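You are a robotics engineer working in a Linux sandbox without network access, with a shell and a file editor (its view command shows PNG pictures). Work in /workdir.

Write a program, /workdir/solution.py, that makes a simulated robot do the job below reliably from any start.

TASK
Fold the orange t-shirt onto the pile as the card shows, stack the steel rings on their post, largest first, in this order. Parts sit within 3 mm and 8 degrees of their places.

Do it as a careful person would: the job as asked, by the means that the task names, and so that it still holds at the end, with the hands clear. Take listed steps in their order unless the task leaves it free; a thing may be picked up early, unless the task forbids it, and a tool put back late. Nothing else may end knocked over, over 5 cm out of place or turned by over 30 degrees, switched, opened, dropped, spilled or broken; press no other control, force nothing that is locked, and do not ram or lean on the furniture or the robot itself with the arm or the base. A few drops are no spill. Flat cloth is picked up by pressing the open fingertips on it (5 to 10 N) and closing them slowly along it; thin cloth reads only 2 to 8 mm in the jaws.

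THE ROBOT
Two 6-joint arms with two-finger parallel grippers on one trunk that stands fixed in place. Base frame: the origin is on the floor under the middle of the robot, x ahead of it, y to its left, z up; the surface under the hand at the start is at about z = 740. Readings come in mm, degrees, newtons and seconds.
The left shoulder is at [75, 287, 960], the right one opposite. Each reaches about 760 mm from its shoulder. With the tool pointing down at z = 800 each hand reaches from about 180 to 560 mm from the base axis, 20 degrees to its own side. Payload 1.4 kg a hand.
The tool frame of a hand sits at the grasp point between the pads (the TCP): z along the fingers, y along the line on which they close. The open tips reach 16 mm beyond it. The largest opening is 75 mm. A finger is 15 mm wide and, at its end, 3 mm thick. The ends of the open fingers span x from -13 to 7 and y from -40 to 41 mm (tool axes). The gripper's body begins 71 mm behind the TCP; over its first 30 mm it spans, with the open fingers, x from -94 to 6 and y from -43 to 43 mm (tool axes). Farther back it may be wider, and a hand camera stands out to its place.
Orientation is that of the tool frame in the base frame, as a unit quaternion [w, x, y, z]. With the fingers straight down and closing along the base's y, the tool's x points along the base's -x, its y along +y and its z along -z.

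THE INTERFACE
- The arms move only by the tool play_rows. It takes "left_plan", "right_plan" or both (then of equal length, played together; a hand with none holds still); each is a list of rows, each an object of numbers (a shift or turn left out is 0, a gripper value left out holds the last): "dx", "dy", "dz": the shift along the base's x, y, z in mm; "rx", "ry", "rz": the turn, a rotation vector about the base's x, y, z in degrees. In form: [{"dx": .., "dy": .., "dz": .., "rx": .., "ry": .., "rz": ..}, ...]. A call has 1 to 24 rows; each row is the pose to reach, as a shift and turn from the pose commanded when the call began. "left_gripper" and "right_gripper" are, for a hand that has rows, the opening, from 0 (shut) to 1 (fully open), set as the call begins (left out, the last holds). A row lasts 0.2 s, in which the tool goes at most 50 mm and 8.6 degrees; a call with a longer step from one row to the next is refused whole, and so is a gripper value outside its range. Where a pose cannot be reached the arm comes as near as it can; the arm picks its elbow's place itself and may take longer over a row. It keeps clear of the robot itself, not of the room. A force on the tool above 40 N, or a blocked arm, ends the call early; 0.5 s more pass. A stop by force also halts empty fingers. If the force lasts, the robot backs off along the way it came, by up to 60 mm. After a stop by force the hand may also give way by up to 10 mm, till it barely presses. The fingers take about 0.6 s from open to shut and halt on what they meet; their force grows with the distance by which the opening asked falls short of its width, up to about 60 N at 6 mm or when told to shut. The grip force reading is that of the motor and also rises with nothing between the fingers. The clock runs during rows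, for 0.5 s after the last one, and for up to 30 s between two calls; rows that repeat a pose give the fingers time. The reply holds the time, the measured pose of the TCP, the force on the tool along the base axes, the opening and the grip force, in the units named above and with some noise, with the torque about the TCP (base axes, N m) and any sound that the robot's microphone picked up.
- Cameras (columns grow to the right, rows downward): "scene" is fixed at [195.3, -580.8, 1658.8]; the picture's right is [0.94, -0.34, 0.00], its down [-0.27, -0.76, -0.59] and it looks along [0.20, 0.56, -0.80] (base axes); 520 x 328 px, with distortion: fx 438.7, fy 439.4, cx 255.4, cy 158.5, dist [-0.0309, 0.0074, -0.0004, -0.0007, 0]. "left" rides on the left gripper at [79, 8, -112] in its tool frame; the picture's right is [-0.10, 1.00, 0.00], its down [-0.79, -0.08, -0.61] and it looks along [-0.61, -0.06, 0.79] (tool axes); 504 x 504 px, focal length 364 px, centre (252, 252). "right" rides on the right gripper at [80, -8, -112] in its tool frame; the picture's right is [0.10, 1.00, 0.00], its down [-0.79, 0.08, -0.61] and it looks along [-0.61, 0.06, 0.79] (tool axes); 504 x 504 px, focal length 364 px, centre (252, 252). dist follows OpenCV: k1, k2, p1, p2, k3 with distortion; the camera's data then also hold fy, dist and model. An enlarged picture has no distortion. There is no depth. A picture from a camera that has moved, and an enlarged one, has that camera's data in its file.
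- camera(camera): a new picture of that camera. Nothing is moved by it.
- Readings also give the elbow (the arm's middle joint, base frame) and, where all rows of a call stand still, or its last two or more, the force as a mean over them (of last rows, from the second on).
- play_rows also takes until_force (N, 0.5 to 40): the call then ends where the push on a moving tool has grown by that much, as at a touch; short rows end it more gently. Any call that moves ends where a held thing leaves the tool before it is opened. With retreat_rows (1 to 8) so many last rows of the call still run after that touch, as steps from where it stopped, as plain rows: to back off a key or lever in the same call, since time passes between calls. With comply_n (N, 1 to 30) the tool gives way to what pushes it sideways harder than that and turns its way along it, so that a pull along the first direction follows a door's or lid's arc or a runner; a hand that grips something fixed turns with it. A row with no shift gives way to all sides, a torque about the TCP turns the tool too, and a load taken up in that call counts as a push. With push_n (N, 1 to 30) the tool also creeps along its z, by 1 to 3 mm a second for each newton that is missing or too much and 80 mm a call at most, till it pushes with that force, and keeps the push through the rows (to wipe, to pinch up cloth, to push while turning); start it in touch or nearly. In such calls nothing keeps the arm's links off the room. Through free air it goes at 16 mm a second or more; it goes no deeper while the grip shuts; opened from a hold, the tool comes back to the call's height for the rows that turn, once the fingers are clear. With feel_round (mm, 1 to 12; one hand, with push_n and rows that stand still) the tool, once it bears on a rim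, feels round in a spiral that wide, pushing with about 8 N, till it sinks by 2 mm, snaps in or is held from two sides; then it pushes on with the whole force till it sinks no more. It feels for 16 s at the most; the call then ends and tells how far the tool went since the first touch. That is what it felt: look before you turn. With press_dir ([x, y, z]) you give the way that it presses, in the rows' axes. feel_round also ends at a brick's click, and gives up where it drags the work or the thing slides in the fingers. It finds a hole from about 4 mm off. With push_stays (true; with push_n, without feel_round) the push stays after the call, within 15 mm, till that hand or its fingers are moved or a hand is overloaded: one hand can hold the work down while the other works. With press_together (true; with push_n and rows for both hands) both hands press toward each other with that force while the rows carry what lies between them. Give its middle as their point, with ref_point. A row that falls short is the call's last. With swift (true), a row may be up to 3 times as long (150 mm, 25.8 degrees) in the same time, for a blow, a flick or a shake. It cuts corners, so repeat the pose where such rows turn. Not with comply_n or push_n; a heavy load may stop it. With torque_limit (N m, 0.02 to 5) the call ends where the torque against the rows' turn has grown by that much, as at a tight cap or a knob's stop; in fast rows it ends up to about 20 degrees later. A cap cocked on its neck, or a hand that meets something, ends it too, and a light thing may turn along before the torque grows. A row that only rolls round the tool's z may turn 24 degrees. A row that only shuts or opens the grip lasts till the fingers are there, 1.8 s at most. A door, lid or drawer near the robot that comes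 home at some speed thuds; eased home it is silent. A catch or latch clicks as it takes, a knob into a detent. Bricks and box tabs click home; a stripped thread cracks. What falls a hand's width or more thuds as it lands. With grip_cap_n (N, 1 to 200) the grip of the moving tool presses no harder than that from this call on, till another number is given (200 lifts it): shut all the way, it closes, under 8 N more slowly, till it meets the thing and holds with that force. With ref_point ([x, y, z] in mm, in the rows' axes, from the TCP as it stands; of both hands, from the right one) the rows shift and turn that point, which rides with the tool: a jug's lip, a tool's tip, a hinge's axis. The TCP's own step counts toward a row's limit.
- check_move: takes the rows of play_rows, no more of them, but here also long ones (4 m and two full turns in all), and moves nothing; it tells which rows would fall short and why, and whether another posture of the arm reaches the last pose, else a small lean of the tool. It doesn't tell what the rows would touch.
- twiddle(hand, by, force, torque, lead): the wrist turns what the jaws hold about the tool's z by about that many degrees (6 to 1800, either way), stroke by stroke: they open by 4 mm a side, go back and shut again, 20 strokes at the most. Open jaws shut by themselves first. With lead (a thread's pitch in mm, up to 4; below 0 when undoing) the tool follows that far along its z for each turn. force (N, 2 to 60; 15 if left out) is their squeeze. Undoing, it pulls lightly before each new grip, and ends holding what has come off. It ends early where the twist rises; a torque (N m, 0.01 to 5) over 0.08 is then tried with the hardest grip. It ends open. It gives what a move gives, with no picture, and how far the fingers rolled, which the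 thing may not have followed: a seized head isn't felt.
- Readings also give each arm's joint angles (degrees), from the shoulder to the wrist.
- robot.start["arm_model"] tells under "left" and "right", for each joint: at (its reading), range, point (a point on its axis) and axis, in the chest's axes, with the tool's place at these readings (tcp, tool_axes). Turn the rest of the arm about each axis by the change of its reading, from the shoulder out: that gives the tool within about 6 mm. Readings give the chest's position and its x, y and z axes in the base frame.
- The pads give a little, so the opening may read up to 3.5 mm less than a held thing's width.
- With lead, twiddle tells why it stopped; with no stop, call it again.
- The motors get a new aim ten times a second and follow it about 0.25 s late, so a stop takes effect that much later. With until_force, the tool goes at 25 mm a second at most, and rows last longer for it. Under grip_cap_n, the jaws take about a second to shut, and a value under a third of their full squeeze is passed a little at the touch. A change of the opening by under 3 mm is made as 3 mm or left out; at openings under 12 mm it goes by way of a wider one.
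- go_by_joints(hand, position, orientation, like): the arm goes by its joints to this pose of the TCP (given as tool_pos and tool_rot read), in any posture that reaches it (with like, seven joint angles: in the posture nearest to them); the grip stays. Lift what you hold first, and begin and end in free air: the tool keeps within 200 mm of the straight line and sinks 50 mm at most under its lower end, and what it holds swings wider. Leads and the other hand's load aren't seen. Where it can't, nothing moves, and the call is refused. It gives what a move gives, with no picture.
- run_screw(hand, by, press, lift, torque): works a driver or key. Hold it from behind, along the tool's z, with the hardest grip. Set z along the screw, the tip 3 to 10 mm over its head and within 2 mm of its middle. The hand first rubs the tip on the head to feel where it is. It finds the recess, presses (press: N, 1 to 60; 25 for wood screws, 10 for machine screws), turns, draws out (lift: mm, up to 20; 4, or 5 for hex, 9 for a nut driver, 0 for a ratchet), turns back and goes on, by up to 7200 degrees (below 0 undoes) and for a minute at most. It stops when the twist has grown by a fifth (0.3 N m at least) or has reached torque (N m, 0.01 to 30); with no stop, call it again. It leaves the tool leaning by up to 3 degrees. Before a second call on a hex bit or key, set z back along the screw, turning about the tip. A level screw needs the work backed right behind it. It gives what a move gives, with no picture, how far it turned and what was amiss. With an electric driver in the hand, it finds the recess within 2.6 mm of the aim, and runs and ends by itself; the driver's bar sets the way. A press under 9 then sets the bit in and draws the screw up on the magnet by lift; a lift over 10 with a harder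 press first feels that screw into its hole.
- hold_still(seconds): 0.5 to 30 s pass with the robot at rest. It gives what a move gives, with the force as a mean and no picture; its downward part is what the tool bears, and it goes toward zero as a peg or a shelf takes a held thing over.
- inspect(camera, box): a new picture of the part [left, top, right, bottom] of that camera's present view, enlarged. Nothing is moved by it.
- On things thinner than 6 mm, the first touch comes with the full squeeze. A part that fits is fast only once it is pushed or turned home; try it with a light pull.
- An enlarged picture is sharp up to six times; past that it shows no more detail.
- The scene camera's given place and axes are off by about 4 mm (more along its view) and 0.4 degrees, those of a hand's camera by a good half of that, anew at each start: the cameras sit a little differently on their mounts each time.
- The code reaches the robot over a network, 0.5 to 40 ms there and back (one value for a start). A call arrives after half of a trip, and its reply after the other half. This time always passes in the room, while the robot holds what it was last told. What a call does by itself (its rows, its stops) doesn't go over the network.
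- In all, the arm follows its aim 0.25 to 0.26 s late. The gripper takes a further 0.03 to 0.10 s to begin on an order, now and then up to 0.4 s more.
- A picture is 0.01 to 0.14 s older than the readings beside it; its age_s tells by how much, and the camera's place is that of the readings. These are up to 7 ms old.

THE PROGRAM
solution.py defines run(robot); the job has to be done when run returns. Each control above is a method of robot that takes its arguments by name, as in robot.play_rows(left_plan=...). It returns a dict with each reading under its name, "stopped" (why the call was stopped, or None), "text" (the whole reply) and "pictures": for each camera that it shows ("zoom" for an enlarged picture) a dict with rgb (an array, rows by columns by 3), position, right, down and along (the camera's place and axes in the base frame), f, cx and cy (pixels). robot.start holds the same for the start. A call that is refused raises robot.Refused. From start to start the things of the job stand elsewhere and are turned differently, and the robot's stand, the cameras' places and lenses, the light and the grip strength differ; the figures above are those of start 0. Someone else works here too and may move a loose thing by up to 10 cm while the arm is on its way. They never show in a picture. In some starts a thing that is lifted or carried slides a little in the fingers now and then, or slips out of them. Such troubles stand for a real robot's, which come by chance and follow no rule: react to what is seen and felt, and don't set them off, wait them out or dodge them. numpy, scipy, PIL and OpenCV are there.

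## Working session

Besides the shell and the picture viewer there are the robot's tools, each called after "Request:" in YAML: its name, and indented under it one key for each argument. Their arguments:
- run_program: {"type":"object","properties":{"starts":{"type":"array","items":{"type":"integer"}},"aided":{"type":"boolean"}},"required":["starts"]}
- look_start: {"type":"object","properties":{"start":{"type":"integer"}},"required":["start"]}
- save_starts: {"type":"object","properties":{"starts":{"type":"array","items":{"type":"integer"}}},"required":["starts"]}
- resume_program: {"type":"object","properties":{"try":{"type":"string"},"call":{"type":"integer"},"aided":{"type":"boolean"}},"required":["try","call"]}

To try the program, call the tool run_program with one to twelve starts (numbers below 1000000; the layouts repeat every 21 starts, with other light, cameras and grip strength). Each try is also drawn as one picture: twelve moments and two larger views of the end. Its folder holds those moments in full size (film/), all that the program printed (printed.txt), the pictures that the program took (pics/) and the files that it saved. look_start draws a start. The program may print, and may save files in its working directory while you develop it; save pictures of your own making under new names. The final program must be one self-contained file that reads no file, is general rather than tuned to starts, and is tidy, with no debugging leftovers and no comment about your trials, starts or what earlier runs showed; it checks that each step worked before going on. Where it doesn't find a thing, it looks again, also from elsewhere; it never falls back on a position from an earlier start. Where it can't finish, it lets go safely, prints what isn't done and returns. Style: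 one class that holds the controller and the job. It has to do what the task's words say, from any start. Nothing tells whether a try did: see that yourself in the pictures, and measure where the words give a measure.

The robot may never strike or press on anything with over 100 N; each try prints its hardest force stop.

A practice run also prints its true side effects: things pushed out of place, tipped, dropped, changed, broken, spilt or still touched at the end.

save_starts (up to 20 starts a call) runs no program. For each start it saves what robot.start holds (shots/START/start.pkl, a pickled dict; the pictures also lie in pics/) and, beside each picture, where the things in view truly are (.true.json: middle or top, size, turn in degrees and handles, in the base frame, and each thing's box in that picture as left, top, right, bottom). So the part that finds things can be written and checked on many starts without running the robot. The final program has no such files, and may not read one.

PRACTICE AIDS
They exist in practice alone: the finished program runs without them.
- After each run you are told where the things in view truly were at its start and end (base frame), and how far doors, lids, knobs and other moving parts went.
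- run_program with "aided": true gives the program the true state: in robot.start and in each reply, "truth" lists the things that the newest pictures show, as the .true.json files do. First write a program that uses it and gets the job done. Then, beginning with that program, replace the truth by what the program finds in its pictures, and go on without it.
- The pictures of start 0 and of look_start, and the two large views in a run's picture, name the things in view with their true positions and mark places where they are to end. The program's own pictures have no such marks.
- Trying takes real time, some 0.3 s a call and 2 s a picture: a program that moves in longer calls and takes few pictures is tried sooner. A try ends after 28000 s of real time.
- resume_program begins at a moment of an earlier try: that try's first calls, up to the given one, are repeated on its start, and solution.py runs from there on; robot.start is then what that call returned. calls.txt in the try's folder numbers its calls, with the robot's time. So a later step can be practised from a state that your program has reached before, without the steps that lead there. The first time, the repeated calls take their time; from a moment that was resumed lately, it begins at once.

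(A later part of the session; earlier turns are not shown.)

```bash
cd /workdir && cat src/35_fold.py
```

```text
    # ---------------------------------------------------------- folding

    def overview(self, y):
        """A picture of the table's left side from high up, with the left hand's camera."""
        self.travel({'left': (vec(375, y, 1045), turn([0, -10, 0]) @ attitude(90, 0, -27))}, 0, hold=1, point=TCP)
        self.settle(['left'], 4, 1)
        return self.corrected(self.look('left'), *self.skew)

    def scene(self):
        rows, columns = self.robot.start['pictures']['scene']['rgb'].shape[:2]
        return self.look('scene', (0, 0, columns, rows))

    def find_shirt(self):
        """Finds the spread shirt, and from its known shape how the left camera truly sits."""
        self.travel({hand: (vec(200, 520 * SIDE[hand], 1000), attitude(50 * SIDE[hand])) for hand in HANDS}, 0)
        scene = self.scene()
        rough, score = self.locate(scene, SHIRT, TABLE + 3)
        self.skew = np.zeros((2, 3))
        view = self.overview(rough[1] / 2 + 125 if score > 0.3 else 250)
        pose, score = self.locate(view, SHIRT, TABLE + 3)
        if score < 0.4:
            raise Unfinished('the spread shirt was not found')
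        views = [view, scene] if apart(pose, rough) < 60 else [view]
        self.shirt, self.skew = self.fit_outline(views, SHIRT, TABLE + 3, [pose, rough])

    def follow_shirt(self):
        view = self.overview(self.shirt[1] / 2 + 125)
        self.shirt = self.fit_outline([view], SHIRT, TABLE + 3, [self.shirt], 30)[0]
        return view

    def measure(self, pose, size, height, aside):
        """Pose and size of the folded shirt that lies about here, and its rim."""
        view = self.overview(pose[1] + aside)
        points = self.ground(view, self.rim(view), TABLE + height)
        points = points[(points[:, 1] > self.pile[1] + 135) & (points[:, 0] < 715) & (points[:, 0] > 140)]
        if len(points) < 200:
            raise Unfinished('the shirt was lost from sight')
        return *self.fit_box(points, pose[2], size), points

    def pinch(self, hands, width, slide, force, steps):
        """Shuts the jaws, which bear on the cloth, in steps while the hands slide on by so much."""
        starts = {hand: self.aim(hand) for hand in hands}
        for share in np.linspace(0, 1, steps + 1)[1:]:
            self.follow({hand: [(self.at_level(hand, place + slide * share) + (slide[2] / steps - 1) * UP, rot)]
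                         for hand, (place, rot) in starts.items()}, width * (1 - share), int(share),
                        give=LEVEL, force=force * (SLIDING * unit(flat(slide)) - UP))
        if max(self.opening(hand) for hand in hands) > 14:
            self.grip(hands, 0, 2)
        return all(self.opening(hand) > 0.8 for hand in hands)

    def turn_in(self, side, edge, slant, fold, lean, arch, bulge, level):
        """Pinches an edge of the spread shirt, which faces the hem by a slant, and lays it over a fold."""
        hand, width = 'left', 30
        origin, axes = self.frame(self.shirt)
        along, out = axes[:, 0], side * axes[:, 1]
        cos, sin = np.cos(np.radians(slant)), np.sin(np.radians(slant))
        border, beyond, onward = origin + edge[0] * along + edge[1] * out, cos * out - sin * along, -cos * out - sin * along

        def rot(share):
            return turn(along * side * lean * share) @ attitude(self.shirt[2] + side * slant * (1 - 2 * share))

        place = border - beyond * (2 + width / 2)
        self.travel({hand: (place + 85 * UP, rot(0))}, width, give=LEVEL)
        self.move({hand: (place + 26 * UP, rot(0))}, pace=20, hold=1, give=LEVEL)
        self.settle([hand], 4, 1)
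        place += beyond * (self.edge_near(self.look(hand), border + 3 * UP, beyond, half=30) or 0)
        self.touch_down({hand: (place + 2 * UP, rot(0))}, 5, LEVEL)
        if not self.pinch([hand], width, -beyond * width / 2, 5, 2):
            return False
        start, reach = place - beyond * width / 2, edge[1] - cos * (2 + width) - fold
        end = origin + (edge[0] + sin * (18 + width)) * along + (fold - reach + 3) * out
        path = []
        for share in np.linspace(0, 1, 6 + int(reach / 10))[1:]:
            rise, way = np.sin(np.pi * share), (1 - np.cos(np.pi * share)) / 2
            path.append((start + (end - start) * way - bulge * rise ** 2 * along
                         + (2 + (level - 2) * way + arch * rise) * UP, rot(share)))
        self.follow({hand: path}, give=LEVEL)
        held = self.opening(hand) > 0.8
        self.let_go([hand], onward, 24, 55, 4)
        return held

    def fold_side(self, side):
        o = self.o
        return self.turn_in(side, CUFF, 29, o['e'], o['lean'], o['arch'], o['bulge'], 16 + 3 * side)

    def let_go(self, hands, onward, width, wipe, rise):
        """Opens the jaws and draws them away low, so that the trailing finger smooths out the pinch."""
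        self.grip(hands, width)
        ways = [(onward * wipe + UP * rise) * k / 4 for k in (1, 2, 3)]
        ways += [onward * wipe + UP * (rise + more) for more in (8, 33, 73)]
        self.follow({hand: [(self.aim(hand)[0] + way, self.aim(hand)[1]) for way in ways] for hand in hands},
                    give=(1.2, 1.2, 2))

    def shove(self, start, end, spin=0.0, force=8):
        """Slides and spins the cloth on the table under the left hand's open fingertips."""
        hand = 'left'
        yaw = (self.bearing(hand, start) + self.bearing(hand, end) - spin) / 2
        if abs(spin) < 45:
            yaw = max(yaw - 70, -90 - spin / 2)
        self.travel({hand: (flat(start) + (TABLE + 90) * UP, attitude(yaw))}, OPEN, give=LEVEL)
        self.move({hand: (flat(start) + (TABLE + 45) * UP, attitude(yaw))}, pace=25, give=LEVEL)
        self.touch_down({hand: (flat(start) + (TABLE + 5) * UP, attitude(yaw))}, force, LEVEL)
        count = int(max(abs(spin) / 8, apart(start, end) / 14)) + 1
        path = [(self.at_level(hand, start + (end - start) * share) - UP, attitude(yaw + spin * share))
                for share in np.linspace(0, 1, count + 1)[1:]]
        drag = SLIDING * flat(end - start) / max(apart(start, end), abs(spin) * 0.65, 1)
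        self.follow({hand: path}, hold=1, give=LEVEL, force=force * (drag - UP))
        self.move({hand: (flat(self.pose(hand)[0]) + (TABLE + 90) * UP, None)}, pace=30, give=LEVEL)

    def pair(self, pose, ahead, height, spread, tilt=0.0, pitch=29.0):
        """Poses for both hands side by side, their jaws closing along a frame's x."""
        origin, axes = self.frame(pose)
        return {hand: (origin + axes @ place, axes @ turn([0, lean, 0]) @ attitude(-90 * SIDE[hand], 0, back))
                for hand, *place, lean, back in zip(HANDS, *np.broadcast_arrays(ahead, spread, height, tilt, pitch))}

    def trailing(self, pose, ahead, height, spread, pitch):
        """How far each hand can lean over forward here, without being pitched by more than this."""
        tilts = np.arange(self.o['t1'], -11, -5)
        return vec(*(next((tilt for tilt in tilts if self.can_reach(
            hand, *self.pair(pose, ahead, height, spread, tilt, pitch)[hand], self.bend + 1)), tilts[-1])
            for hand in HANDS))

    def carry(self, pairs, **options):
        return self.follow({hand: [pair[hand] for pair in pairs] for hand in HANDS}, give=LEVEL, **options)

    def corner(self, hand, edge, half, level, facing=1):
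        """Where this hand should hold the end of a cloth that lies about at a frame: along and across it."""
        view, (origin, axes), flip = self.look(hand), self.frame(edge), vec(facing, SIDE[hand])
        along, across = np.arange(-55, 125), np.arange(half + 55, half - 75, -1)
        points = np.dstack(np.meshgrid(along * flip[0], across * flip[1], level + 4, indexing='ij'))
        cloth = self.sample(self.cloth(view), self.project(view, origin + points @ axes.T)) > 0.5
        if not 0.1 < cloth.mean() < 0.9:
            return vec(0, half - GRIP_IN) * flip
        cloth[-1], cloth[:, -1] = True, True
        ends, sides = along[cloth.argmax(0)], across[cloth.argmax(1)]
        end = np.clip(np.percentile(ends[:-1], 20), -55, 55)
        side = max(np.median(sides[abs(along - end - 48) < 18]) - GRIP_IN, across[-12])
        return vec(min(np.median(ends[abs(across - side) < 10]), end + 25), side) * flip

    def take_edge(self, edge, half, width, tilt, inside, force, steps):
        """Takes the cloth's near end by its corners; the near finger of each hand gathers it.

        Gives where the hands hold it, along and across, and at what level they have met the table."""
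        cos, sin = np.cos(np.radians(tilt)), -np.sin(np.radians(tilt))
        ends, sides = np.zeros(2), vec(1, -1) * (half - GRIP_IN)

        def poses(height):
            return self.pair(edge, ends + inside + width / 2 * cos, height + width / 2 * sin, sides, tilt)

        for hand, target in poses(95).items():
            self.travel({hand: target}, width, give=LEVEL)
        self.move(poses(38), pace=20, hold=1, give=LEVEL)
        self.settle(HANDS, 4, 1)
        ends, sides = np.transpose([self.corner(hand, edge, half, 4) for hand in HANDS])
        levels = vec(4, 4)
        for last in (False, True):
            self.touch_down(poses(levels), force, LEVEL)
            tips = np.array([self.pose(hand)[0] for hand in HANDS])
            levels = tips[:, 2] - TABLE - width / 2 * sin - 2
            seen = vec(*(self.corner(hand, edge, half, level)[1] for hand, level in zip(HANDS, levels)))
            if last or np.abs(seen - self.local(edge, tips)[:, 1]).max() < 8:
                break
            self.move(poses(levels + 36), pace=12, give=LEVEL)
            sides = seen
        slide = self.frame(edge)[1] @ vec(cos, 0, -0.6 * sin) * width / 2
        if not self.pinch(HANDS, width, slide, force, steps):
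            return None
        return ends + inside + width * cos, sides, levels

    def fold_hem(self, hem, half):
        """Lifts the hem, which draws the collar within reach, and lays it on the shoulders."""
        o = self.o
        width, tilt, inside, force = o['hem']
        held = self.take_edge(hem, half, width, tilt, inside, force, 2)
        if held is None:
            return False
        (ends, sides, levels), lift, taken = held, 280, width + inside
        spread = sides + (2, -2)
        self.carry([self.pair(hem, ends + (taken + 10 - ends) * share, levels + 3 + lift * share, spread,
                              tilt + (-25 - tilt) * share) for share in np.linspace(0, 1, 11)[1:]])
        shoulders = LENGTH - 196
        end, leaf = shoulders - o['short'], 190 - taken
        spine, last = end - leaf, self.trailing(hem, end + 25, 22, spread, 44)
        path = [self.pair(hem, (taken + 10) * (1 - share) + spine * share, levels + lift + (leaf - lift) * share,
                          spread, -25) for share in (0.25, 0.5, 0.75, 1)]
        path += [self.pair(hem, spine + leaf * np.sin(a), levels + 22 + (leaf - 22) * np.cos(a) ** 1.5, spread,
                           -25 + (last + 25) * a / 1.3) for a in np.linspace(0, 0.9, 8)[1:]]
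        self.carry(path + [self.pair(hem, end - 30, levels + 62, spread, last)], hold=1)
        ends, sides = np.transpose([self.corner(hand, self.ahead(hem, shoulders), half, level, -1)
                                    for hand, level in zip(HANDS, levels)])
        spread = sides.mean() + vec(0.5, -0.5) * np.clip(np.ptp(sides), np.ptp(spread) - 2, np.ptp(spread) + 6)
        ends = end + ends.mean() + np.clip(ends - ends.mean(), -6, 6)
        self.carry([self.pair(hem, ends - back, levels + height, spread, last)
                    for back, height in ((20, 54), (10, 44), (3, 33), (0, 24))])
        self.let_go(HANDS, self.frame(hem)[1][:, 0], 26, 44, o['rise'])
        return True

    def left_behind(self, hand, edge, reach):
        """What share of the table under a lifted hand is still covered with cloth."""
        view, (origin, axes) = self.look(hand), self.frame(edge)
        along, across = np.meshgrid(np.arange(4, reach, 2), np.arange(35, 80, 2) * SIDE[hand])
        points = origin + np.dstack([along, across, 5 + 0 * along]) @ axes.T
        return self.sample(self.cloth(view), self.project(view, points)).mean()

    def turn_over(self, collar, length, half):
        """Hangs the packet from its shoulders and lays it on the pile, fold first."""
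        o = self.o
        width, tilt, inside, force = o['top']
        held = self.take_edge(collar, half, width, tilt, inside, force, 4)
        if held is None:
            return False
        (ends, sides, levels), taken = held, 9 + inside + width * np.cos(np.radians(tilt))
        hang, spread = length - taken, sides + (2, -2)
        self.carry([self.pair(collar, ends + 6 * k, levels + 6 + 22 * k, spread, tilt) for k in (1, 2, 3)], hold=1)
        left = [self.left_behind(hand, collar, 30) for hand in HANDS]
        self.carry([self.pair(collar, ends + (taken - ends) * share + 18, 72 + (hang + 14) * share, spread,
                              tilt + (-25 - tilt) * share) for share in np.linspace(0, 1, 9)[1:]])
        spread = spread - spread.mean()
        near = -PILE[0] / 2 - o['drag']
        here, there = self.ahead(collar, taken + 18), self.ahead(self.pile, near)
        pitch = vec(np.interp(self.pile[1], (-230, -130), (42, 30)), 29)
        self.carry([self.pair(here + (there - here) * share, 0, hang + 86, spread, -25, 29 + (pitch - 29) * share)
                    for share in (1 - np.cos(np.linspace(0, np.pi, 19)[1:])) / 2], hold=3)
        end = PILE[0] / 2 - taken + o['over']
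        last = self.trailing(self.pile, end + 30, 62, spread, 50)
        path = [self.pair(self.pile, near, hang + 86 - k * 14, spread, -25, pitch) for k in (1, 2, 3)]
        path += [self.pair(self.pile, near + (end - near) * (1 - (1 - share) ** 1.6),
                           42 + o['low'] + (hang + 2 - o['low']) * (1 - share) ** 1.15, spread, -25 + (last + 25) * share, pitch)
                 for share in np.linspace(0, 1, 17)[1:]]
        self.carry(path)
        self.let_go(HANDS, self.frame(self.pile)[1][:, 0], o['open'], taken + 10, o['up'])
        return True

    def ahead(self, pose, distance):
        return pose + distance * vec(*self.frame(pose)[1][:2, 0], 0)

    def fold_shirt(self):
        self.bend, o = 52, self.o
        self.find_shirt()
        for side in (-1, 1):
            for _ in range(3):
                if self.fold_side(side):
                    break
                self.follow_shirt()
            if side < 0:
                self.follow_shirt()
        strip, size, _ = self.measure(self.ahead(self.shirt, LENGTH / 2), STRIP, 5, 5)
        hem = self.ahead(strip, -size[0] / 2)
        way = vec(235 - hem[0], max(-75, min(140 - hem[1], 0)), 0)
        press = self.frame(self.ahead(hem, 228))[0]
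        self.shove(press, press + way)
        strip, size, _ = self.measure(strip + way, STRIP, 5, 5)
        self.fold_hem(self.ahead(strip, -size[0] / 2), size[1] / 2)
        self.park('right')
        packet, size, _ = self.measure(strip, PILE, 10, 35)
        for tried in range(3):
            spin = -1.15 * packet[2] if tried else 192 * np.sign(packet[2]) - packet[2]
            place = vec(o['x'] + size[0] / 2, 220, TABLE)
            if tried and abs(packet[2]) < 10 and -20 < packet[0] - place[0] < 25:
                break
            self.shove(self.frame(packet)[0], place, spin, 10)
            packet, size, rim = self.measure(flat(place), PILE, 10, 35)
        ends = np.percentile(self.local(packet, rim)[:, 0], (2, 95))
        self.turn_over(self.ahead(packet, ends[0] + 8), ends[1] - ends[0], size[1] / 2)
        self.bend = 35
```

```bash
cd /workdir && cat dev/base.py dev/c.py dev/c1.py mkc.sh grid.py ed.py
```

```text
# ---------------------------------------------------------------- dev
import os,sys,time,pickle
np.set_printoptions(precision=1, suppress=True, linewidth=170)
A=vec; rv=turn
def quiet(): sys.stdout=open('log.txt','w',buffering=1)
def startno(): return int(os.getcwd().split('start')[1].split('_')[0])
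def save(name,rgb): cv2.imwrite(name,np.ascontiguousarray(rgb[...,::-1]))
def proj(pic,P):
    d=np.atleast_2d(P)-pic['position']
    z=d@pic['along']; x=d@pic['right']/z; y=d@pic['down']/z
    if 'dist' in pic:
        k1,k2,p1,p2,k3=pic['dist']; r2=x*x+y*y; g=1+k1*r2+k2*r2**2+k3*r2**3
        x,y=x*g+2*p1*x*y+p2*(r2+2*x*x),y*g+p1*(r2+2*y*y)+2*p2*x*y
    return np.c_[pic['f']*x+pic['cx'],pic.get('fy',pic['f'])*y+pic['cy']]
class Dev(Job):
    n=0; t0=time.time()
    def call(s,name,**a):
        r=Job.call(s,name,**a); s.n+=1
        if r.get('stopped'): print('STOP',s.n,r['stopped'])
        ex={k:v for k,v in r.items() if not k.startswith(('left_','right_','chest','stop','hardest')) and 'joints allow' not in k and 'own' not in k and k not in('clock','text','pictures','truth','arm_model','taken')}
        if ex: print('NOTE',s.n,str(ex)[:300])
        return r
    def cam(s,c): return s.call('camera',camera=c)['pictures'][c]
    def zoom(s,box,c='scene'): return s.call('inspect',camera=c,box=[int(b) for b in box])['pictures']['zoom']
    def tcp(s,h): return np.array(s.state[h+'_tool_pos'],float)
    def truth(s,name):
        for t in s.state.get('truth',[]):
            if t['name']==name: return t
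    def log(s,tag,h='left'):
        st=s.state; p,R=s.pose(h); g,G=s.pose(h,s.goal[h])
        print(f"[{s.n}] {tag} t={st['clock']} rt={time.time()-s.t0:.0f} tip={p} err={p-g} {turn_of(R@G.T)} z={R[:,2].round(2).tolist()} F={st[h+'_force']} o={st[h+'_opening']}",flush=True)
    def check(s,name):
        d={k:v for k,v in s.__dict__.items() if k!='robot'}; d['state']={k:v for k,v in s.state.items() if k!='pictures'}
        pickle.dump(d,open(f'ck_{name}.pkl','wb')); print('CHECK',name,s.n)
    @classmethod
    def resume(c,robot,path):
        s=c.__new__(c); s.__dict__.update(pickle.load(open(path,'rb'))); s.robot=robot; s.state.update(robot.start); return s
class C(Dev):
    k=0; tag=''
    def T(s):
        t=s.truth('orange t-shirt'); s.lastT=t or getattr(s,'lastT',None); return s.lastT
    def tl(s,pose=None):
        t=s.T(); P=np.array(t['own_corners']+[t['neck']],float)
        if pose is not None: P[:,:2]=s.local(pose,P)
        return (P-[0,0,740]).astype(int).tolist(),'top',t['top_z']-740
    def keep(s,name,view):
        s.k+=1; pickle.dump(dict(view,rgb=view['rgb'].astype(np.uint8),truth=s.state.get('truth'),poses={h:s.pose(h) for h in HANDS},shirt=s.shirt,pile=s.pile),open(f'v{s.k:03d}_{name}.pkl','wb'))
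    def look(s,c,box=None):
        v=Job.look(s,c,box); s.keep(s.tag+c,v); return v
    def snapshot(s,name,hands=HANDS):
        ims=[s.cam(h)['rgb'][:330] for h in hands]; save(name+'.png',np.vstack(ims)[::-1,::-1])
    def top(s,view,name,z,xs=(150,710),ys=(0,450),base=740,marks=()):
        im=s.from_above(view,view['rgb'],z,xs,ys)[0].clip(0,255).astype(np.uint8).copy()
        for pose,outline in marks:
            o,ax=s.frame(pose); P=o[:2]+outline@ax[:2,:2].T-[xs[0],ys[0]]; cv2.polylines(im,[np.int32(P[:,::-1])],True,(0,0,255),1)
        im=im[::-1,::-1].copy(); cv2.putText(im,f"top {s.T()['top_z']-base:.0f}",(5,len(im)-8),0,.9,(0,0,255),2); save(name+'.png',im)
    no=0
    def overview(s,y):
        v=Job.overview(s,y); s.top(v,f'o{s.no}',748); print(f'o{s.no}',*s.tl()); s.no+=1; return v
    def follow_shirt(s):
        v=Job.follow_shirt(s); P=s.local(s.shirt,s.ground(v,s.rim(v),745)); P=P[(P[:,1]<0)&(P[:,1]>-200)]
        print('  shirt',s.shirt,'fold',[int(-P[abs(P[:,0]-u)<8,1].min(initial=0)) for u in (20,140,260,340,400)]); return v
    def measure(s,*a):
        p,z,r=Job.measure(s,*a); P=s.local(p,r); P=P[abs(P[:,1])<190]
        us=np.linspace(-z[0]/2+20,z[0]/2-35,5)
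        print('  box',p,z,'ends',np.percentile(P[:,0],(1,99)),'L',[int(P[abs(P[:,0]-u)<8,1].max(initial=0)) for u in us],'R',[int(-P[abs(P[:,0]-u)<8,1].min(initial=0)) for u in us]); return p,z,r
    def edge_near(s,*a,**k):
        r=Job.edge_near(s,*a,**k); print('  edge',r if r is None else round(r,1),end=''); return r
    def take_edge(s,*a):
        r=Job.take_edge(s,*a); s.snapshot(s.tag+'0'); print('  held',r if r is None else np.array(r).round().tolist(),*s.tl(a[0])); return r
    def brief(s,tag,hands):
        print(f'  [{s.n}] {tag} t={s.state["clock"]} rt={time.time()-s.t0:.0f}',*[f"| {s.pose(h)[0]} e{s.miss(h)} z{s.pose(h)[1][:2,2].round(1)} Fz{s.state[h+'_force'][2]} o{s.opening(h)}" for h in hands])
    def touch_down(s,t,*a,**k):
        Job.touch_down(s,t,*a,**k); s.brief('down',t)
    def pinch(s,t,*a):
        if len(t)==2: s.snapshot(s.tag+'p')
        r=Job.pinch(s,t,*a); s.brief('shut',t)
        return r
    def corner(s,*a):
        r=Job.corner(s,*a); print('  corner',r,end=''); return r
    def shove(s,*a):
        Job.shove(s,*a); print('  shoved',a)
    def fold_hem(s,hem,*a):
        s.check('hem'); s.tag='h'; s.ref=hem; r=Job.fold_hem(s,hem,*a); s.tag=''; return r
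    def turn_over(s,*a):
        s.check('turn'); s.tag='t'; s.ref=s.pile; s.ref0=a[0]; print('  turn',a); r=Job.turn_over(s,*a); s.tag=''; return r
    def carry(s,*a,**k):
        r=Job.carry(s,*a,**k); s.brief('carried',HANDS)
        if len(a[0])==3 and s.tag=='t': s.snapshot('tl'); print('  lifted',*s.tl(s.ref0))
        if k.get('hold')==3: save('hang.png',s.scene()['rgb'].astype(np.uint8)); s.snapshot('t1'); print('  hang',*s.tl(s.ref))
        return r
    def let_go(s,hands,*a):
        s.brief('laid',hands)
        if len(hands)==2: s.snapshot(s.tag+'2'); print('  laid',*s.tl(s.ref))
        Job.let_go(s,hands,*a)
        if len(hands)==2: s.snapshot(s.tag+'3'); print('  freed',*s.tl(s.ref))
    def left_behind(s,*a):
        r=Job.left_behind(s,*a); print('  behind',round(float(r),2)); return r
    def turn_in(s,side,edge,slant,*a):
        r=Job.turn_in(s,side,edge,slant,*a); s.cam('left'); print('  turned',side,edge,r,*s.tl(s.shirt)); return r
    def pat(s):
        o,ax=s.frame(s.pile); h='right'; s.park('left'); rot=attitude(s.pile[2])
        for u,v in ((60,0),(0,0),(-70,45),(-70,-45),(0,-45),(0,45),(65,45),(65,-45)):
            p=o+ax@(u,v,50)
            s.travel({h:(p+60*UP,rot)},OPEN); s.touch_down({h:(p,rot)},6,LEVEL); s.move({h:(p+60*UP,rot)},pace=30); s.cam(h); print('  pat',u,v,s.T()['top_z']-782)
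    def pile_view(s,name):
        s.park('left')
        s.travel({'right':(A(s.pile[0]-10,s.pile[1]-55,1010),turn([0,-10,0])@attitude(-90,0,-33))},OPEN,hold=1,point=TCP); s.tag=name; v=s.look('right'); s.tag=''
        return v
    def result(s,name='res'):
        v=s.pile_view(name); x,y=s.pile[:2].astype(int); s.top(v,name,800,(x-170,x+170),(y-170,y+170),782)
        t=s.T(); print('RESULT rect',s.local(s.pile,np.array(t['corners'])).astype(int).tolist(),'own',*s.tl(s.pile))
    def side_view(s):
        x,y=s.pile[:2]; s.park('right'); s.travel({'left':(A(x,y+250,850),attitude(-90,0,25))},OPEN,hold=1); s.snapshot('side',['left'])
def true_pile(b,robot):
    b.park('left'); b.travel({'right':(A(280,-235,1010),turn([0,-10,0])@attitude(-90,0,-33))},0,hold=1,point=TCP); b.tag='p0'; b.look('right')
    t=max([t for t in b.state['truth']+robot.start['truth'] if t['name'].startswith('folded')],key=lambda t:t['centre'][2]); b.pile=A(*t['centre'][:2],t['yaw']+90)


import traceback
def run(robot):
    quiet(); b=C(robot); k=startno()//21%12
    b.o=dict(e=92,lean=30,bulge=20,arch=47,t1=30,drag=10,over=0,open=30,x=320,
        hem=((36,-4,-3,4),(32,-8,5,4))[k//6],short=(58,70)[k//2%2],rise=(16,32)[k//3%2],
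        top=((68,-16,7,5),(66,-26,7,4),(74,-10,6,7))[k%3],low=(16,26)[k%2],up=6); print(b.o)
    try:
        true_pile(b,robot); print('pile',b.pile)
        try: b.fold_shirt()
        except Unfinished as e: print('UNFINISHED',e)
        b.result(); b.side_view()
    except Exception: print(traceback.format_exc())
#!/bin/bash
cd /workdir; ./mk.sh src/00_head.py src/10_motion.py src/20_sight.py src/30_cloth_sight.py src/35_fold.py src/40_rings.py dev/base.py dev/c.py "$@"
import sys,glob,cv2,numpy as np,re
# grid.py runprefix names(,) cols scale
ds=sorted(glob.glob(f'runs/{sys.argv[1]}*'),key=lambda d:(d.split('_')[0],int(re.search(r'start(\d+)',d).group(1)))); ims=[]; sc=float(sys.argv[4]); cols=int(sys.argv[3])
for d in ds:
    for n in sys.argv[2].split(','):
        for f in sorted(glob.glob(f'{d}/{n}.png')):
            im=cv2.resize(cv2.imread(f),None,fx=sc,fy=sc,interpolation=cv2.INTER_AREA)
            cv2.putText(im,d[5:].replace('start','')+' '+f.split('/')[-1][:-4],(3,14),0,.45,(0,255,0),1); ims.append(im)
H=max(i.shape[0] for i in ims); W=max(i.shape[1] for i in ims)
ims=[np.pad(i,((0,H-i.shape[0]),(0,W-i.shape[1]),(0,0))) for i in ims]
while len(ims)%cols: ims.append(ims[0]*0)
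cv2.imwrite('pics/m.png',np.vstack([np.hstack(ims[i:i+cols]) for i in range(0,len(ims),cols)]))
def sub(path,a,b,n=1):
    s=open(path).read(); assert s.count(a)>=1,(path,a); open(path,'w').write(s.replace(a,b) if n==0 else s.replace(a,b,n))
def cut(path,start,end,new):
    s=open(path).read(); i=s.index(start); j=s.index(end,i) if end else len(s); open(path,'w').write(s[:i]+new+s[j:])
H,M,V,S,F,R,C='src/00_head.py','src/10_motion.py','src/20_sight.py','src/30_cloth_sight.py','src/35_fold.py','src/40_rings.py','dev/c.py'
```

```bash
cd /workdir && cat src/20_sight.py src/30_cloth_sight.py; ls runs | tail -14
```

```text
    # --------------------------------------------------------------- pictures

    def look(self, camera, box=None):
        """A picture with its camera's place; the box, if given, is enlarged."""
        if box is None:
            picture = self.call('camera', camera=camera)['pictures'][camera]
        else:
            box = [int(side) for side in box]
            picture = self.call('inspect', camera=camera, box=box)['pictures']['zoom']
        pivot = self.state.get(camera + '_tool_pos', picture['position'])
        return dict(rgb=np.asarray(picture['rgb'], np.float32), eye=vec(*picture['position']),
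                    axes=np.column_stack([picture[k] for k in ('right', 'down', 'along')]),
                    f=picture['f'], centre=vec(picture['cx'], picture['cy']) - 0.5,
                    pivot=vec(*pivot), on_hand=camera in HANDS)

    @staticmethod
    def corrected(view, swing, shift=0):
        """The view of a camera that is truly turned about its pivot, and shifted, by this much."""
        rot = turn(swing)
        return dict(view, axes=rot @ view['axes'],
                    eye=view['pivot'] + shift + rot @ (view['eye'] - view['pivot']))

    @staticmethod
    def project(view, points):
        d = (points - view['eye']) @ view['axes']
        return view['f'] * d[..., :2] / np.maximum(d[..., 2:], 1) + view['centre']

    @staticmethod
    def ground(view, pixels, height):
        """Where the rays through pixels meet a level."""
        flat = (pixels - view['centre']) / view['f']
        rays = np.concatenate([flat, np.ones_like(flat[..., :1])], -1) @ view['axes'].T
        return view['eye'] + rays * (height - view['eye'][2]) / np.minimum(rays[..., 2:], -1e-3)

    @staticmethod
    def sample(image, pixels):
        grid = pixels.astype(np.float32)
        return cv2.remap(image, grid[..., 0], grid[..., 1], cv2.INTER_LINEAR,
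                         borderMode=cv2.BORDER_REPLICATE)

    def traced(self, view, points, tangents):
        """Pixels of an outline, and its normals there."""
        pixels = self.project(view, points)
        along = self.project(view, points + 0.01 * tangents) - pixels
        along /= np.linalg.norm(along, axis=-1, keepdims=True) + 1e-12
        return pixels, along[..., ::-1] * [-1, 1]

    @staticmethod
    def tones(view):
        return np.log(cv2.GaussianBlur(view['rgb'], (0, 0), 0.8) + 25)

    def grain(self, view):
        """The direction of the edge at each pixel, as a doubled angle that fades where there is none."""
        gy, gx = np.gradient(self.tones(view), axis=(0, 1))
        xx, xy, yy = (cv2.GaussianBlur((a * b).sum(2), (0, 0), 0.9)
                      for a, b in ((gx, gx), (gx, gy), (gy, gy)))
        return np.dstack([xx - yy, 2 * xy]) / (xx + yy + 6e-4)[..., None]

    def evidence(self, view, grain, points, tangents):
        """For each of many outlines, how well it lies on edges: from 0 to 1."""
        pixels, normal = self.traced(view, points, tangents)
        seen = self.sample(grain, pixels)
        fit = seen[..., 0] * (normal[..., 0] ** 2 - normal[..., 1] ** 2)
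        fit += seen[..., 1] * 2 * normal[..., 0] * normal[..., 1]
        return (fit * ((pixels >= 0) & (pixels < grain.shape[1::-1])).all(-1)).mean(-1)

    def snap(self, image, outline, start, spread, reaches, least, falling=False):
        """Fits the parameters of an outline to the nearest edges across it.

        Gives them with the share of the outline that ends up on an edge."""
        x = start
        for reach in reaches:
            pixels, normal = outline(x)
            steps = np.arange(-reach - 0.75, reach + 0.8, 0.5)
            cuts = self.sample(image, pixels[:, None] + normal[:, None] * steps[:, None])
            rise = cuts[:, 2:] - cuts[:, :-2]
            power = -rise if falling else np.linalg.norm(rise, axis=-1)
            steps, index = steps[1:-1], np.arange(len(pixels))
            best = np.clip((power / (1 + (steps / reach) ** 2)).argmax(1), 1, len(steps) - 2)
            a, b, c = (power[index, best + k] for k in (-1, 0, 1))
            across = steps[best] + np.clip(0.25 * (a - c) / np.minimum(a - 2 * b + c, -1e-9), -1, 1)
            found = pixels + normal * across[:, None]
            good = (b > least) & ((found > 2) & (found < vec(*image.shape[1::-1]) - 3)).all(1)

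            def misses(x):
                off = ((outline(x)[0] - found) * normal).sum(1)[good] / (0.3 + 0.1 * reach)
                return np.r_[np.sign(off) * np.sqrt(np.log1p(off ** 2)), (x - start) / spread]

            x = least_squares(misses, x, x_scale=spread, max_nfev=15).x
        return x, (np.abs(misses(x)[:-len(x)]) < 1.3).sum() / len(pixels)

    @staticmethod
    def in_sight(view, pixels):
        """Which pixels lie in the picture and clear of the camera's own shut fingers."""
        across, down = np.moveaxis((pixels - view['centre']) / view['f'], -1, 0)
        clear = (np.abs(across) > 0.72 * (down + 0.21)) & (down < 0.38) | (not view['on_hand'])
        return clear & ((pixels >= 2) & (pixels < vec(*view['rgb'].shape[1::-1]) - 3)).all(-1)

    def from_above(self, view, image, height, xs, ys):
        """An image of the view laid on a level, the places of its pixels, and which of them are seen."""
        places = np.dstack(np.meshgrid(np.arange(*xs), np.arange(*ys), [height], indexing='ij'))
        pixels = self.project(view, places)
        return self.sample(image, pixels), places, self.in_sight(view, pixels)

    # ----------------------------------------------------------- seeing cloth

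    @staticmethod
    def cloth(view):
        """1 where the picture shows orange cloth, print and all, else 0."""
        red, green, blue = cv2.split(cv2.GaussianBlur(view['rgb'], (0, 0), 0.8))
        warm = ((red - blue > 0.46 * (red + 10)) & (green > 0.36 * red) & (red > 50)).astype(np.uint8)
        warm = cv2.morphologyEx(warm, cv2.MORPH_OPEN, np.ones((3, 3)))
        outlines = cv2.findContours(warm, cv2.RETR_EXTERNAL, cv2.CHAIN_APPROX_NONE)[0]
        return cv2.drawContours(warm, outlines, -1, 1, cv2.FILLED).astype(np.float32)

    def rim(self, view):
        """The pixels at which the cloth borders on the bare table."""
        cloth = self.cloth(view)
        bare = ((view['rgb'].min(2) > 60) & (cloth == 0)).astype(np.uint8)
        bare = cv2.dilate(cv2.erode(bare, np.ones((3, 3))), np.ones((9, 9)))
        pixels = np.argwhere((cv2.dilate(cloth, np.ones((3, 3))) > cv2.erode(cloth, np.ones((3, 3))))
                             & (bare > 0))[:, ::-1]
        return pixels[self.in_sight(view, pixels)]

    @staticmethod
    def frame(pose):
        """Origin on the table, and axes, of a thing at x, y and yaw."""
        return vec(pose[0], pose[1], TABLE), turn([0, 0, pose[2]])

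    def local(self, pose, points):
        origin, axes = self.frame(pose)
        return ((points - origin) @ axes)[..., :2]

    @staticmethod
    def outside(points, outline):
        """How far points lie outside an outline; below zero within it."""
        sides = np.roll(outline, -1, 0) - outline
        ways = points[:, None] - outline
        ways -= np.clip((ways * sides).sum(-1) / (sides ** 2).sum(-1), 0, 1)[..., None] * sides
        nearest = np.linalg.norm(ways, axis=-1).argmin(1)
        way, side = ways[np.arange(len(points)), nearest], sides[nearest]
        return np.linalg.norm(way, axis=1) * np.sign(side[:, 0] * way[:, 1] - side[:, 1] * way[:, 0])

    def locate(self, view, outline, height):
        """The rough pose at which an outline covers cloth best, and how well it does: up to 1."""
        cloth, places, seen = self.from_above(view, self.cloth(view), height, (0, 900, 4), (-600, 800, 4))
        signs, middle, best = np.float32((2 * cloth - 1) * seen), outline.mean(0), (None, -1)
        for yaw in range(-28, 29, 4):
            rot = turn([0, 0, yaw])[:2, :2]
            corners = np.int32((outline - middle) @ rot.T / 4 + 90.5)[:, ::-1]
            stamp = cv2.fillPoly(np.zeros((181, 181), np.float32), [corners], 1)
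            scores = cv2.filter2D(signs, -1, 2 * stamp - cv2.dilate(stamp, np.ones((15, 15))),
                                  borderType=cv2.BORDER_CONSTANT)
            scores /= cv2.dilate(stamp, np.ones((15, 15))).sum()
            if scores.max() > best[1]:
                place = places.reshape(-1, 3)[scores.argmax(), :2] - rot @ middle
                best = vec(*place, yaw), scores.max()
        return best

    def fit_outline(self, views, outline, height, poses, trust=1.0):
        """One pose of an outline that suits all views, each of which has shown it at a rough pose.

        Also gives how the first view's camera is truly turned and shifted."""
        rims = []
        for view, pose in zip(views, poses):
            pixels = self.rim(view)
            near = np.abs(self.outside(self.local(pose, self.ground(view, pixels, height)), outline)) < 30
            rims.append(pixels[near][::1 + near.sum() // 200])
        doubts = np.concatenate([np.repeat([3.0 if view['on_hand'] else 0.4, 4.0], 3) for view in views])

        def misses(x, scale):
            off = np.concatenate([
                self.outside(self.local(x, self.ground(self.corrected(view, *skew), pixels, height)), outline)
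                for view, pixels, skew in zip(views, rims, x[3:].reshape(-1, 2, 3))])
            return np.r_[np.sign(off) * np.sqrt(np.log1p((off / scale) ** 2)), trust * x[3:] / doubts]

        x = np.r_[poses[0], 0 * doubts]
        for scale in (15, 5, 2):
            x = least_squares(misses, x, args=[scale], max_nfev=20).x
        return x[:3], x[3:9].reshape(2, 3)

    def fit_box(self, points, yaw, size):
        """Pose and size of the rectangle, about this large and turned by about this yaw, that a rim follows."""
        centre, _, angle = cv2.minAreaRect(np.float32(points[:, :2]))
        pose = vec(*centre, (angle - yaw + 45) % 90 - 45 + yaw)
        x = least_squares(lambda x: np.r_[self.outside(self.local(x, points), BOX * x[3:]), x[3:] - size],
                          np.r_[pose, np.ptp(self.local(pose, points), axis=0)], loss='soft_l1', f_scale=3).x
        return x[:3], x[3:]

    def edge_near(self, view, place, outward, span=28, half=12):
        """How far beyond a place the cloth's edge lies in a view from close by, or None."""
        along, across = np.meshgrid(np.arange(-span, span) + 0.5, np.arange(-half, half + 1))
        pixels = self.project(view, place + along[..., None] * outward
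                              + across[..., None] * np.cross(UP, outward))
        cuts = self.sample(self.cloth(view), pixels)
        cuts = cuts[(cuts[:, :3].mean(1) > 0.9) & (cuts[:, -3:].mean(1) < 0.1)]
        return np.median(cuts.sum(1)) - span if len(cuts) > half / 2 else None
023_start781
024_start885
025_start1008
025_start1030
025_start1052
025_start1075
025_start1097
025_start1120
025_start1142
025_start1165
025_start1188
025_start1211
025_start1236
025_start1258
```

```bash
cd /workdir && for s in 1008 1052 1165 1075; do echo == $s; sed -n '/CHECK turn/,$p' runs/025*start${s}*/log.txt | cut -c1-330; done
```

```text
== 1008
CHECK turn 95
  turn (array([318.7, 215.4,  -0.6]), np.float64(232.18628928825567), np.float64(85.62301469687068))
  corner [ 0.  67.6]  corner [ -8.  -64.6]  [104] down t=164.9 rt=1040 | [353.8 283.1 751.4] e[-5.3  0.5  2.5] z[ 0.2 -0.5] Fz18.1 o68.2 | [350.1 147.7 756. ] e[ 0.4 -2.7 -1.3] z[0.2 0.5] Fz6.6 o67.6
  corner [ 1.  65.6]  corner [ -1.  -73.6]STOP 111 stopped in row 1 (left hand): the force on the tool passed its limit at 40 N (the readings are from after the stop); the commanded pose is now the measured one
  [112] shut t=169.5 rt=1152 | [385.  281.2 746.2] e[-6.8 -1.   1.1] z[ 0.2 -0.5] Fz9.1 o4.6 | [385.4 146.5 749.8] e[ 3.1 -3.5  1.1] z[0.3 0.5] Fz4.7 o8.8
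  held [[72.0, 64.0], [68.0, -65.0], [0.0, 5.0]] [[62, 45, 26], [61, -62, 36], [108, 65, 12], [100, -52, 12], [44, -2, 6]] top 45.0
  [115] carried t=171.2 rt=1190 | [395.1 284.3 809.3] e[-14.7   0.3  -2.7] z[ 0.2 -0.5] Fz-0.7 o4.6 | [398.6 147.8 815.6] e[-1.6 -0.1 -1. ] z[0.2 0.5] Fz-1.8 o8.5
  lifted [[73, 48, 87], [73, -62, 98], [111, 67, 42], [107, -51, 38], [57, -1, 64]] top 105.0
  behind 0.0
  behind 0.0
  [120] carried t=173.8 rt=1241 | [402.9 284.6 968. ] e[-15.9   0.7  -8.8] z[ 0.3 -0.5] Fz-1.2 o4.6 | [412.1 146.7 966.9] e[-5.2 -0.9 -9.9] z[0.4 0.5] Fz-2.1 o8.5
  [121] carried t=178.9 rt=1334 | [ 146.4 -117.6  975.9] e[-13.7  -4.1  -0.9] z[ 0.3 -0.6] Fz-2.0 o4.6 | [ 159.4 -250.9  973.5] e[-7.8 -1.3 -3.3] z[0.3 0.5] Fz-1.5 o8.5
  hang [[-139, 55, 244], [-142, -65, 260], [-112, 67, 181], [-113, -53, 192], [-149, 0, 221]] top 266.0
NOTE 125 {'right hand out of reach, approached as far as the arm can': "row 2 (row 2: the arm would meet the robot's body; short by 4.0 mm and 0.0 degrees)"}
  [125] carried t=180.4 rt=1364 | [ 147.2 -115.9  948.3] e[0. 0. 0.] z[ 0.3 -0.6] Fz1.8 o4.6 | [ 160.  -249.   950.5] e[0. 0. 0.] z[0.3 0.5] Fz1.1 o8.5
  [125] laid t=180.4 rt=1364 | [ 147.2 -115.9  948.3] e[0. 0. 0.] z[ 0.3 -0.6] Fz1.8 o4.6 | [ 160.  -249.   950.5] e[0. 0. 0.] z[0.3 0.5] Fz1.1 o8.5
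  laid [[-139, 55, 218], [-141, -64, 237], [-110, 67, 155], [-111, -52, 168], [-148, 0, 196]] top 243.0
  freed [[-135, 30, 146], [-125, -111, 145], [-99, 53, 101], [-98, -72, 102], [-182, -36, 118]] top 160.0
RESULT rect [[-183, 51], [-185, -92], [-73, -97], [-47, 58]] own [[-135, 30, 146], [-125, -111, 145], [-99, 54, 101], [-98, -72, 102], [-182, -36, 118]] top 160.0
== 1052
CHECK turn 89
  turn (array([318.2, 237.1,  -2.1]), np.float64(225.44027453229555), np.float64(86.63859769397251))
  corner [12.  64.6]  corner [  0.  -65.6]  [97] down t=158.8 rt=1095 | [373.  300.9 752.6] e[-2.   1.2  0.5] z[ 0.1 -0.5] Fz13.5 o74.2 | [354.6 166.  751.2] e[-3.6 -3.9 -4.6] z[0.2 0.5] Fz7.7 o73.8
  corner [ 5.  67.6]  corner [  3.  -68.6]STOP 103 stopped in row 1 (right hand): the held thing left the tool; the commanded pose is now the measured one
  [105] shut t=164.7 rt=1270 | [421.8 300.4 751.5] e[10.5  2.   2.1] z[ 0.2 -0.5] Fz7.4 o7.1 | [406.  168.4 749.3] e[11.4 -0.2  2.7] z[0.2 0.5] Fz7.6 o8.8
  held [[91.0, 79.0], [65.0, -66.0], [4.0, 3.0]] [[71, 52, 15], [84, -69, 29], [108, 61, 4], [102, -7, 14], [64, 4, 6]] top 49.0
  [108] carried t=166.3 rt=1310 | [429.4 300.6 815.3] e[-0.   0.9 -0.9] z[ 0.1 -0.5] Fz-1.7 o6.9 | [413.5 168.2 814.8] e[1.  2.2 0. ] z[0.2 0.5] Fz-2.4 o8.5
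  lifted [[79, 50, 75], [91, -68, 92], [113, 62, 61], [106, -8, 57], [75, 2, 65]] top 111.0
  behind 0.0
  behind 0.0
  [113] carried t=168.7 rt=1364 | [424.6 298.9 957.2] e[-1.8 -0.9 -6.3] z[ 0.3 -0.5] Fz-1.7 o6.9 | [419.8 165.1 957.1] e[-1.7 -0.6 -6.5] z[0.4 0.5] Fz-1.8 o8.4
  [114] carried t=173.9 rt=1468 | [ 157.  -106.3  961.4] e[-2.1 -2.5 -2.1] z[ 0.4 -0.5] Fz-1.2 o6.7 | [ 164.3 -237.7  959.2] e[-4.2 -0.1 -4.3] z[0.3 0.5] Fz-1.6 o8.4
  hang [[-139, 59, 208], [-137, -64, 244], [-103, 72, 204], [-106, 0, 205], [-139, 10, 203]] top 261.0
NOTE 118 {'right hand out of reach, approached as far as the arm can': "row 2 (row 2: the arm would meet the robot's body; short by 14.0 mm and 0.0 degrees)"}
  [118] carried t=175.3 rt=1514 | [ 156.9 -109.4  937.1] e[0. 0. 0.] z[ 0.4 -0.5] Fz0.9 o6.6 | [ 164.7 -238.4  945.6] e[0. 0. 0.] z[0.3 0.5] Fz1.2 o8.5
  [118] laid t=175.3 rt=1514 | [ 156.9 -109.4  937.1] e[0. 0. 0.] z[ 0.4 -0.5] Fz0.9 o6.6 | [ 164.7 -238.4  945.6] e[0. 0. 0.] z[0.3 0.5] Fz1.2 o8.5
  laid [[-138, 55, 184], [-136, -64, 230], [-102, 69, 180], [-105, -1, 186], [-139, 8, 185]] top 247.0
  freed [[-125, 37, 134], [-81, -79, 108], [-77, 79, 96], [-79, 3, 84], [-148, 12, 118]] top 145.0
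RESULT rect [[-159, 66], [-159, -41], [-49, -64], [-37, 84]] own [[-125, 37, 134], [-81, -79, 107], [-77, 79, 96], [-79, 3, 84], [-148, 12, 118]] top 145.0
== 1165
CHECK turn 88
  turn (array([297.7, 201.4,   8.2]), np.float64(223.13658234689427), np.float64(132.14822538808536))
  corner [ 22.  109.1]  corner [  21.  -100.1]  [96] down t=170.7 rt=1062 | [335.  316.1 759.7] e[-5.  -1.7  1.2] z[ 0.4 -0.4] Fz19.4 o65.7 | [366.5 110.1 766.8] e[-2.6 -0.5  1.5] z[0.3 0.5] Fz6.6 o66.0
  corner [ 30.  107.1]  corner [  31.  -109.1]  [101] down t=174.5 rt=1120 | [337.5 315.7 760. ] e[-2.8 -0.1  1.1] z[ 0.4 -0.4] Fz17.0 o65.7 | [367.7 101.9 767.3] e[-2.7  0.3 -0.8] z[0.3 0.5] Fz5.2 o66.0
  corner [31.  97.1]  corner [  27.  -114.1]STOP 108 stopped in row 1 (left hand): the force on the tool passed its limit at 44 N (the readings are from after the stop); the commanded pose is now the measured one
  [109] shut t=179.3 rt=1205 | [374.3 321.7 747.9] e[4.6 1.5 0.7] z[ 0.5 -0.4] Fz5.1 o2.2 | [402.  102.3 755.2] e[ 2.3 -3.7 -0.6] z[0.3 0.5] Fz4.6 o6.2
  held [[88.0, 87.0], [107.0, -109.0], [4.0, 11.0]] [[1, 10, 15], [65, -104, 14], [204, 57, 20], [107, 56, 16], [141, 127, 2]] top 55.0
  [112] carried t=180.9 rt=1233 | [385.8 324.4 813. ] e[-1.4 -0.3 -2.5] z[ 0.4 -0.4] Fz-1.4 o2.1 | [418.4 108.8 825.5] e[0.5 2.2 2.6] z[0.3 0.5] Fz-1.6 o6.1
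  lifted [[14, 31, 13], [77, -105, 67], [213, 63, 20], [123, 60, 41], [160, 131, 37]] top 99.0
  behind 0.01
  behind 0.0
  [117] carried t=183.4 rt=1272 | [373.  322.7 968.8] e[-1.4 -0.2 -5. ] z[ 0.4 -0.4] Fz-1.0 o2.1 | [406.2 106.5 972.2] e[ 0.3  1.7 -1.6] z[0.3 0.5] Fz-1.6 o6.1
  [118] carried t=188.5 rt=1341 | [158.7 -36.9 968.3] e[-1.8  1.  -5.5] z[ 0.4 -0.5] Fz-1.1 o2.1 | [ 157.9 -260.5  972.4] e[-2.6 -2.3 -1.4] z[0.4 0.4] Fz-1.1 o6.1
  hang [[-169, 24, 120], [-158, -108, 216], [-58, 108, 104], [-106, 78, 174], [-111, 152, 163]] top 249.0
NOTE 122 {'right hand out of reach, approached as far as the arm can': "row 2 (row 2: the arm would meet the robot's body; short by 10.0 mm and 0.0 degrees)"}
  [122] carried t=189.9 rt=1365 | [159.8 -34.5 941.1] e[0. 0. 0.] z[ 0.4 -0.5] Fz0.3 o2.1 | [ 160.5 -258.6  956.9] e[0. 0. 0.] z[0.4 0.4] Fz1.1 o6.1
  [122] laid t=189.9 rt=1365 | [159.8 -34.5 941.1] e[0. 0. 0.] z[ 0.4 -0.5] Fz0.3 o2.1 | [ 160.5 -258.6  956.9] e[0. 0. 0.] z[0.4 0.4] Fz1.1 o6.1
  laid [[-167, 22, 120], [-155, -105, 201], [-72, 108, 72], [-104, 82, 143], [-109, 153, 137]] top 234.0
  freed [[-139, 0, 126], [-75, -175, 71], [-97, 108, 25], [-76, 102, 54], [-119, 156, 9]] top 129.0
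RESULT rect [[-148, 160], [-96, -177], [-50, -172], [-81, 161]] own [[-139, 0, 126], [-75, -175, 71], [-97, 108, 25], [-76, 102, 54], [-119, 156, 9]] top 129.0
== 1075
CHECK turn 92
  turn (array([305.6, 243.3,  -4.6]), np.float64(230.31772304956064), np.float64(87.71921957065194))
  corner [-1.  68.7]  corner [ -4.  -39.7]  [101] down t=163.6 rt=1007 | [346.9 308.4 753.9] e[-2.7 -0.3  0.2] z[ 0.2 -0.5] Fz11.4 o67.8 | [338.6 201.4 766.9] e[0.6 0.5 1.7] z[0.3 0.5] Fz7.4 o67.5
  corner [ 3.  69.7]  corner [ 11.  -51.7]  [106] down t=167.5 rt=1060 | [347.1 309.7 754. ] e[-2.6 -0.   1.8] z[ 0.2 -0.5] Fz13.9 o67.6 | [333.9 185.  762.5] e[-3.  -3.9 -5.5] z[0.3 0.5] Fz8.8 o67.5
  corner [ 4.  72.7]  corner [ 22.  -54.7]  [114] shut t=173.1 rt=1180 | [391.9 307.8 745.5] e[9.6 0.7 1.8] z[ 0.2 -0.5] Fz6.8 o4.2 | [375.2 187.1 760.2] e[5.6 0.8 5.5] z[0.3 0.5] Fz6.3 o8.2
  held [[71.0, 68.0], [70.0, -52.0], [3.0, 11.0]] [[43, 34, 16], [77, -72, 22], [88, 47, 11], [94, -13, 6], [51, 19, 7]] top 46.0
  [117] carried t=174.8 rt=1217 | [400.6 307.7 813.2] e[ 0.1  0.1 -1.5] z[ 0.2 -0.5] Fz-2.2 o4.2 | [388.2 184.3 825.7] e[0.9 1.5 2.7] z[0.3 0.5] Fz-1.5 o8.0
  lifted [[57, 36, 87], [88, -74, 84], [98, 46, 70], [97, -16, 49], [63, 19, 71]] top 107.0
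  behind 0.0
  behind 0.0
  [122] carried t=177.5 rt=1275 | [408.3 306.1 969.2] e[-2.1 -0.7 -5.8] z[ 0.3 -0.5] Fz-2.1 o4.2 | [399.9 183.6 972.3] e[-0.4  1.8 -2.6] z[0.4 0.5] Fz-1.7 o8.0
  [123] carried t=182.7 rt=1362 | [ 212.6 -179.4  971.8] e[-0.8  0.4 -3.1] z[ 0.3 -0.6] Fz-0.6 o4.2 | [ 216.4 -304.6  973.3] e[-3.6  0.5 -1.7] z[0.4 0.4] Fz-1.2 o8.0
  hang [[-125, 36, 244], [-132, -72, 239], [-107, 42, 198], [-121, -19, 193], [-148, 18, 213]] top 258.0
  [127] carried t=187.6 rt=1480 | [ 372.4 -174.7  809.3] e[ 1.6 -3.   1.3] z[-0.3 -0.7] Fz1.4 o4.0 | [ 382.5 -297.5  807.3] e[ 5.1 -0.6 -0.7] z[-0.3  0.5] Fz1.3 o8.0
  [127] laid t=187.6 rt=1480 | [ 372.4 -174.7  809.3] e[ 1.6 -3.   1.3] z[-0.3 -0.7] Fz1.4 o4.0 | [ 382.5 -297.5  807.3] e[ 5.1 -0.6 -0.7] z[-0.3  0.5] Fz1.3 o8.0
  laid [[72, 23, 59], [45, -77, 78], [18, 43, 50], [6, -26, 54], [22, 14, 79]] top 101.0
  freed [[76, 22, 48], [83, -67, 47], [18, 44, 52], [10, -28, 58], [82, 14, 70]] top 92.0
RESULT rect [[-81, 68], [-98, -100], [92, -91], [72, 78]] own [[76, 22, 48], [83, -67, 47], [18, 44, 52], [10, -28, 58], [82, 14, 70]] top 92.0
```

```bash
cd /workdir && python3 grid.py 025 res 4 1.1
```

```text
(no output)
```

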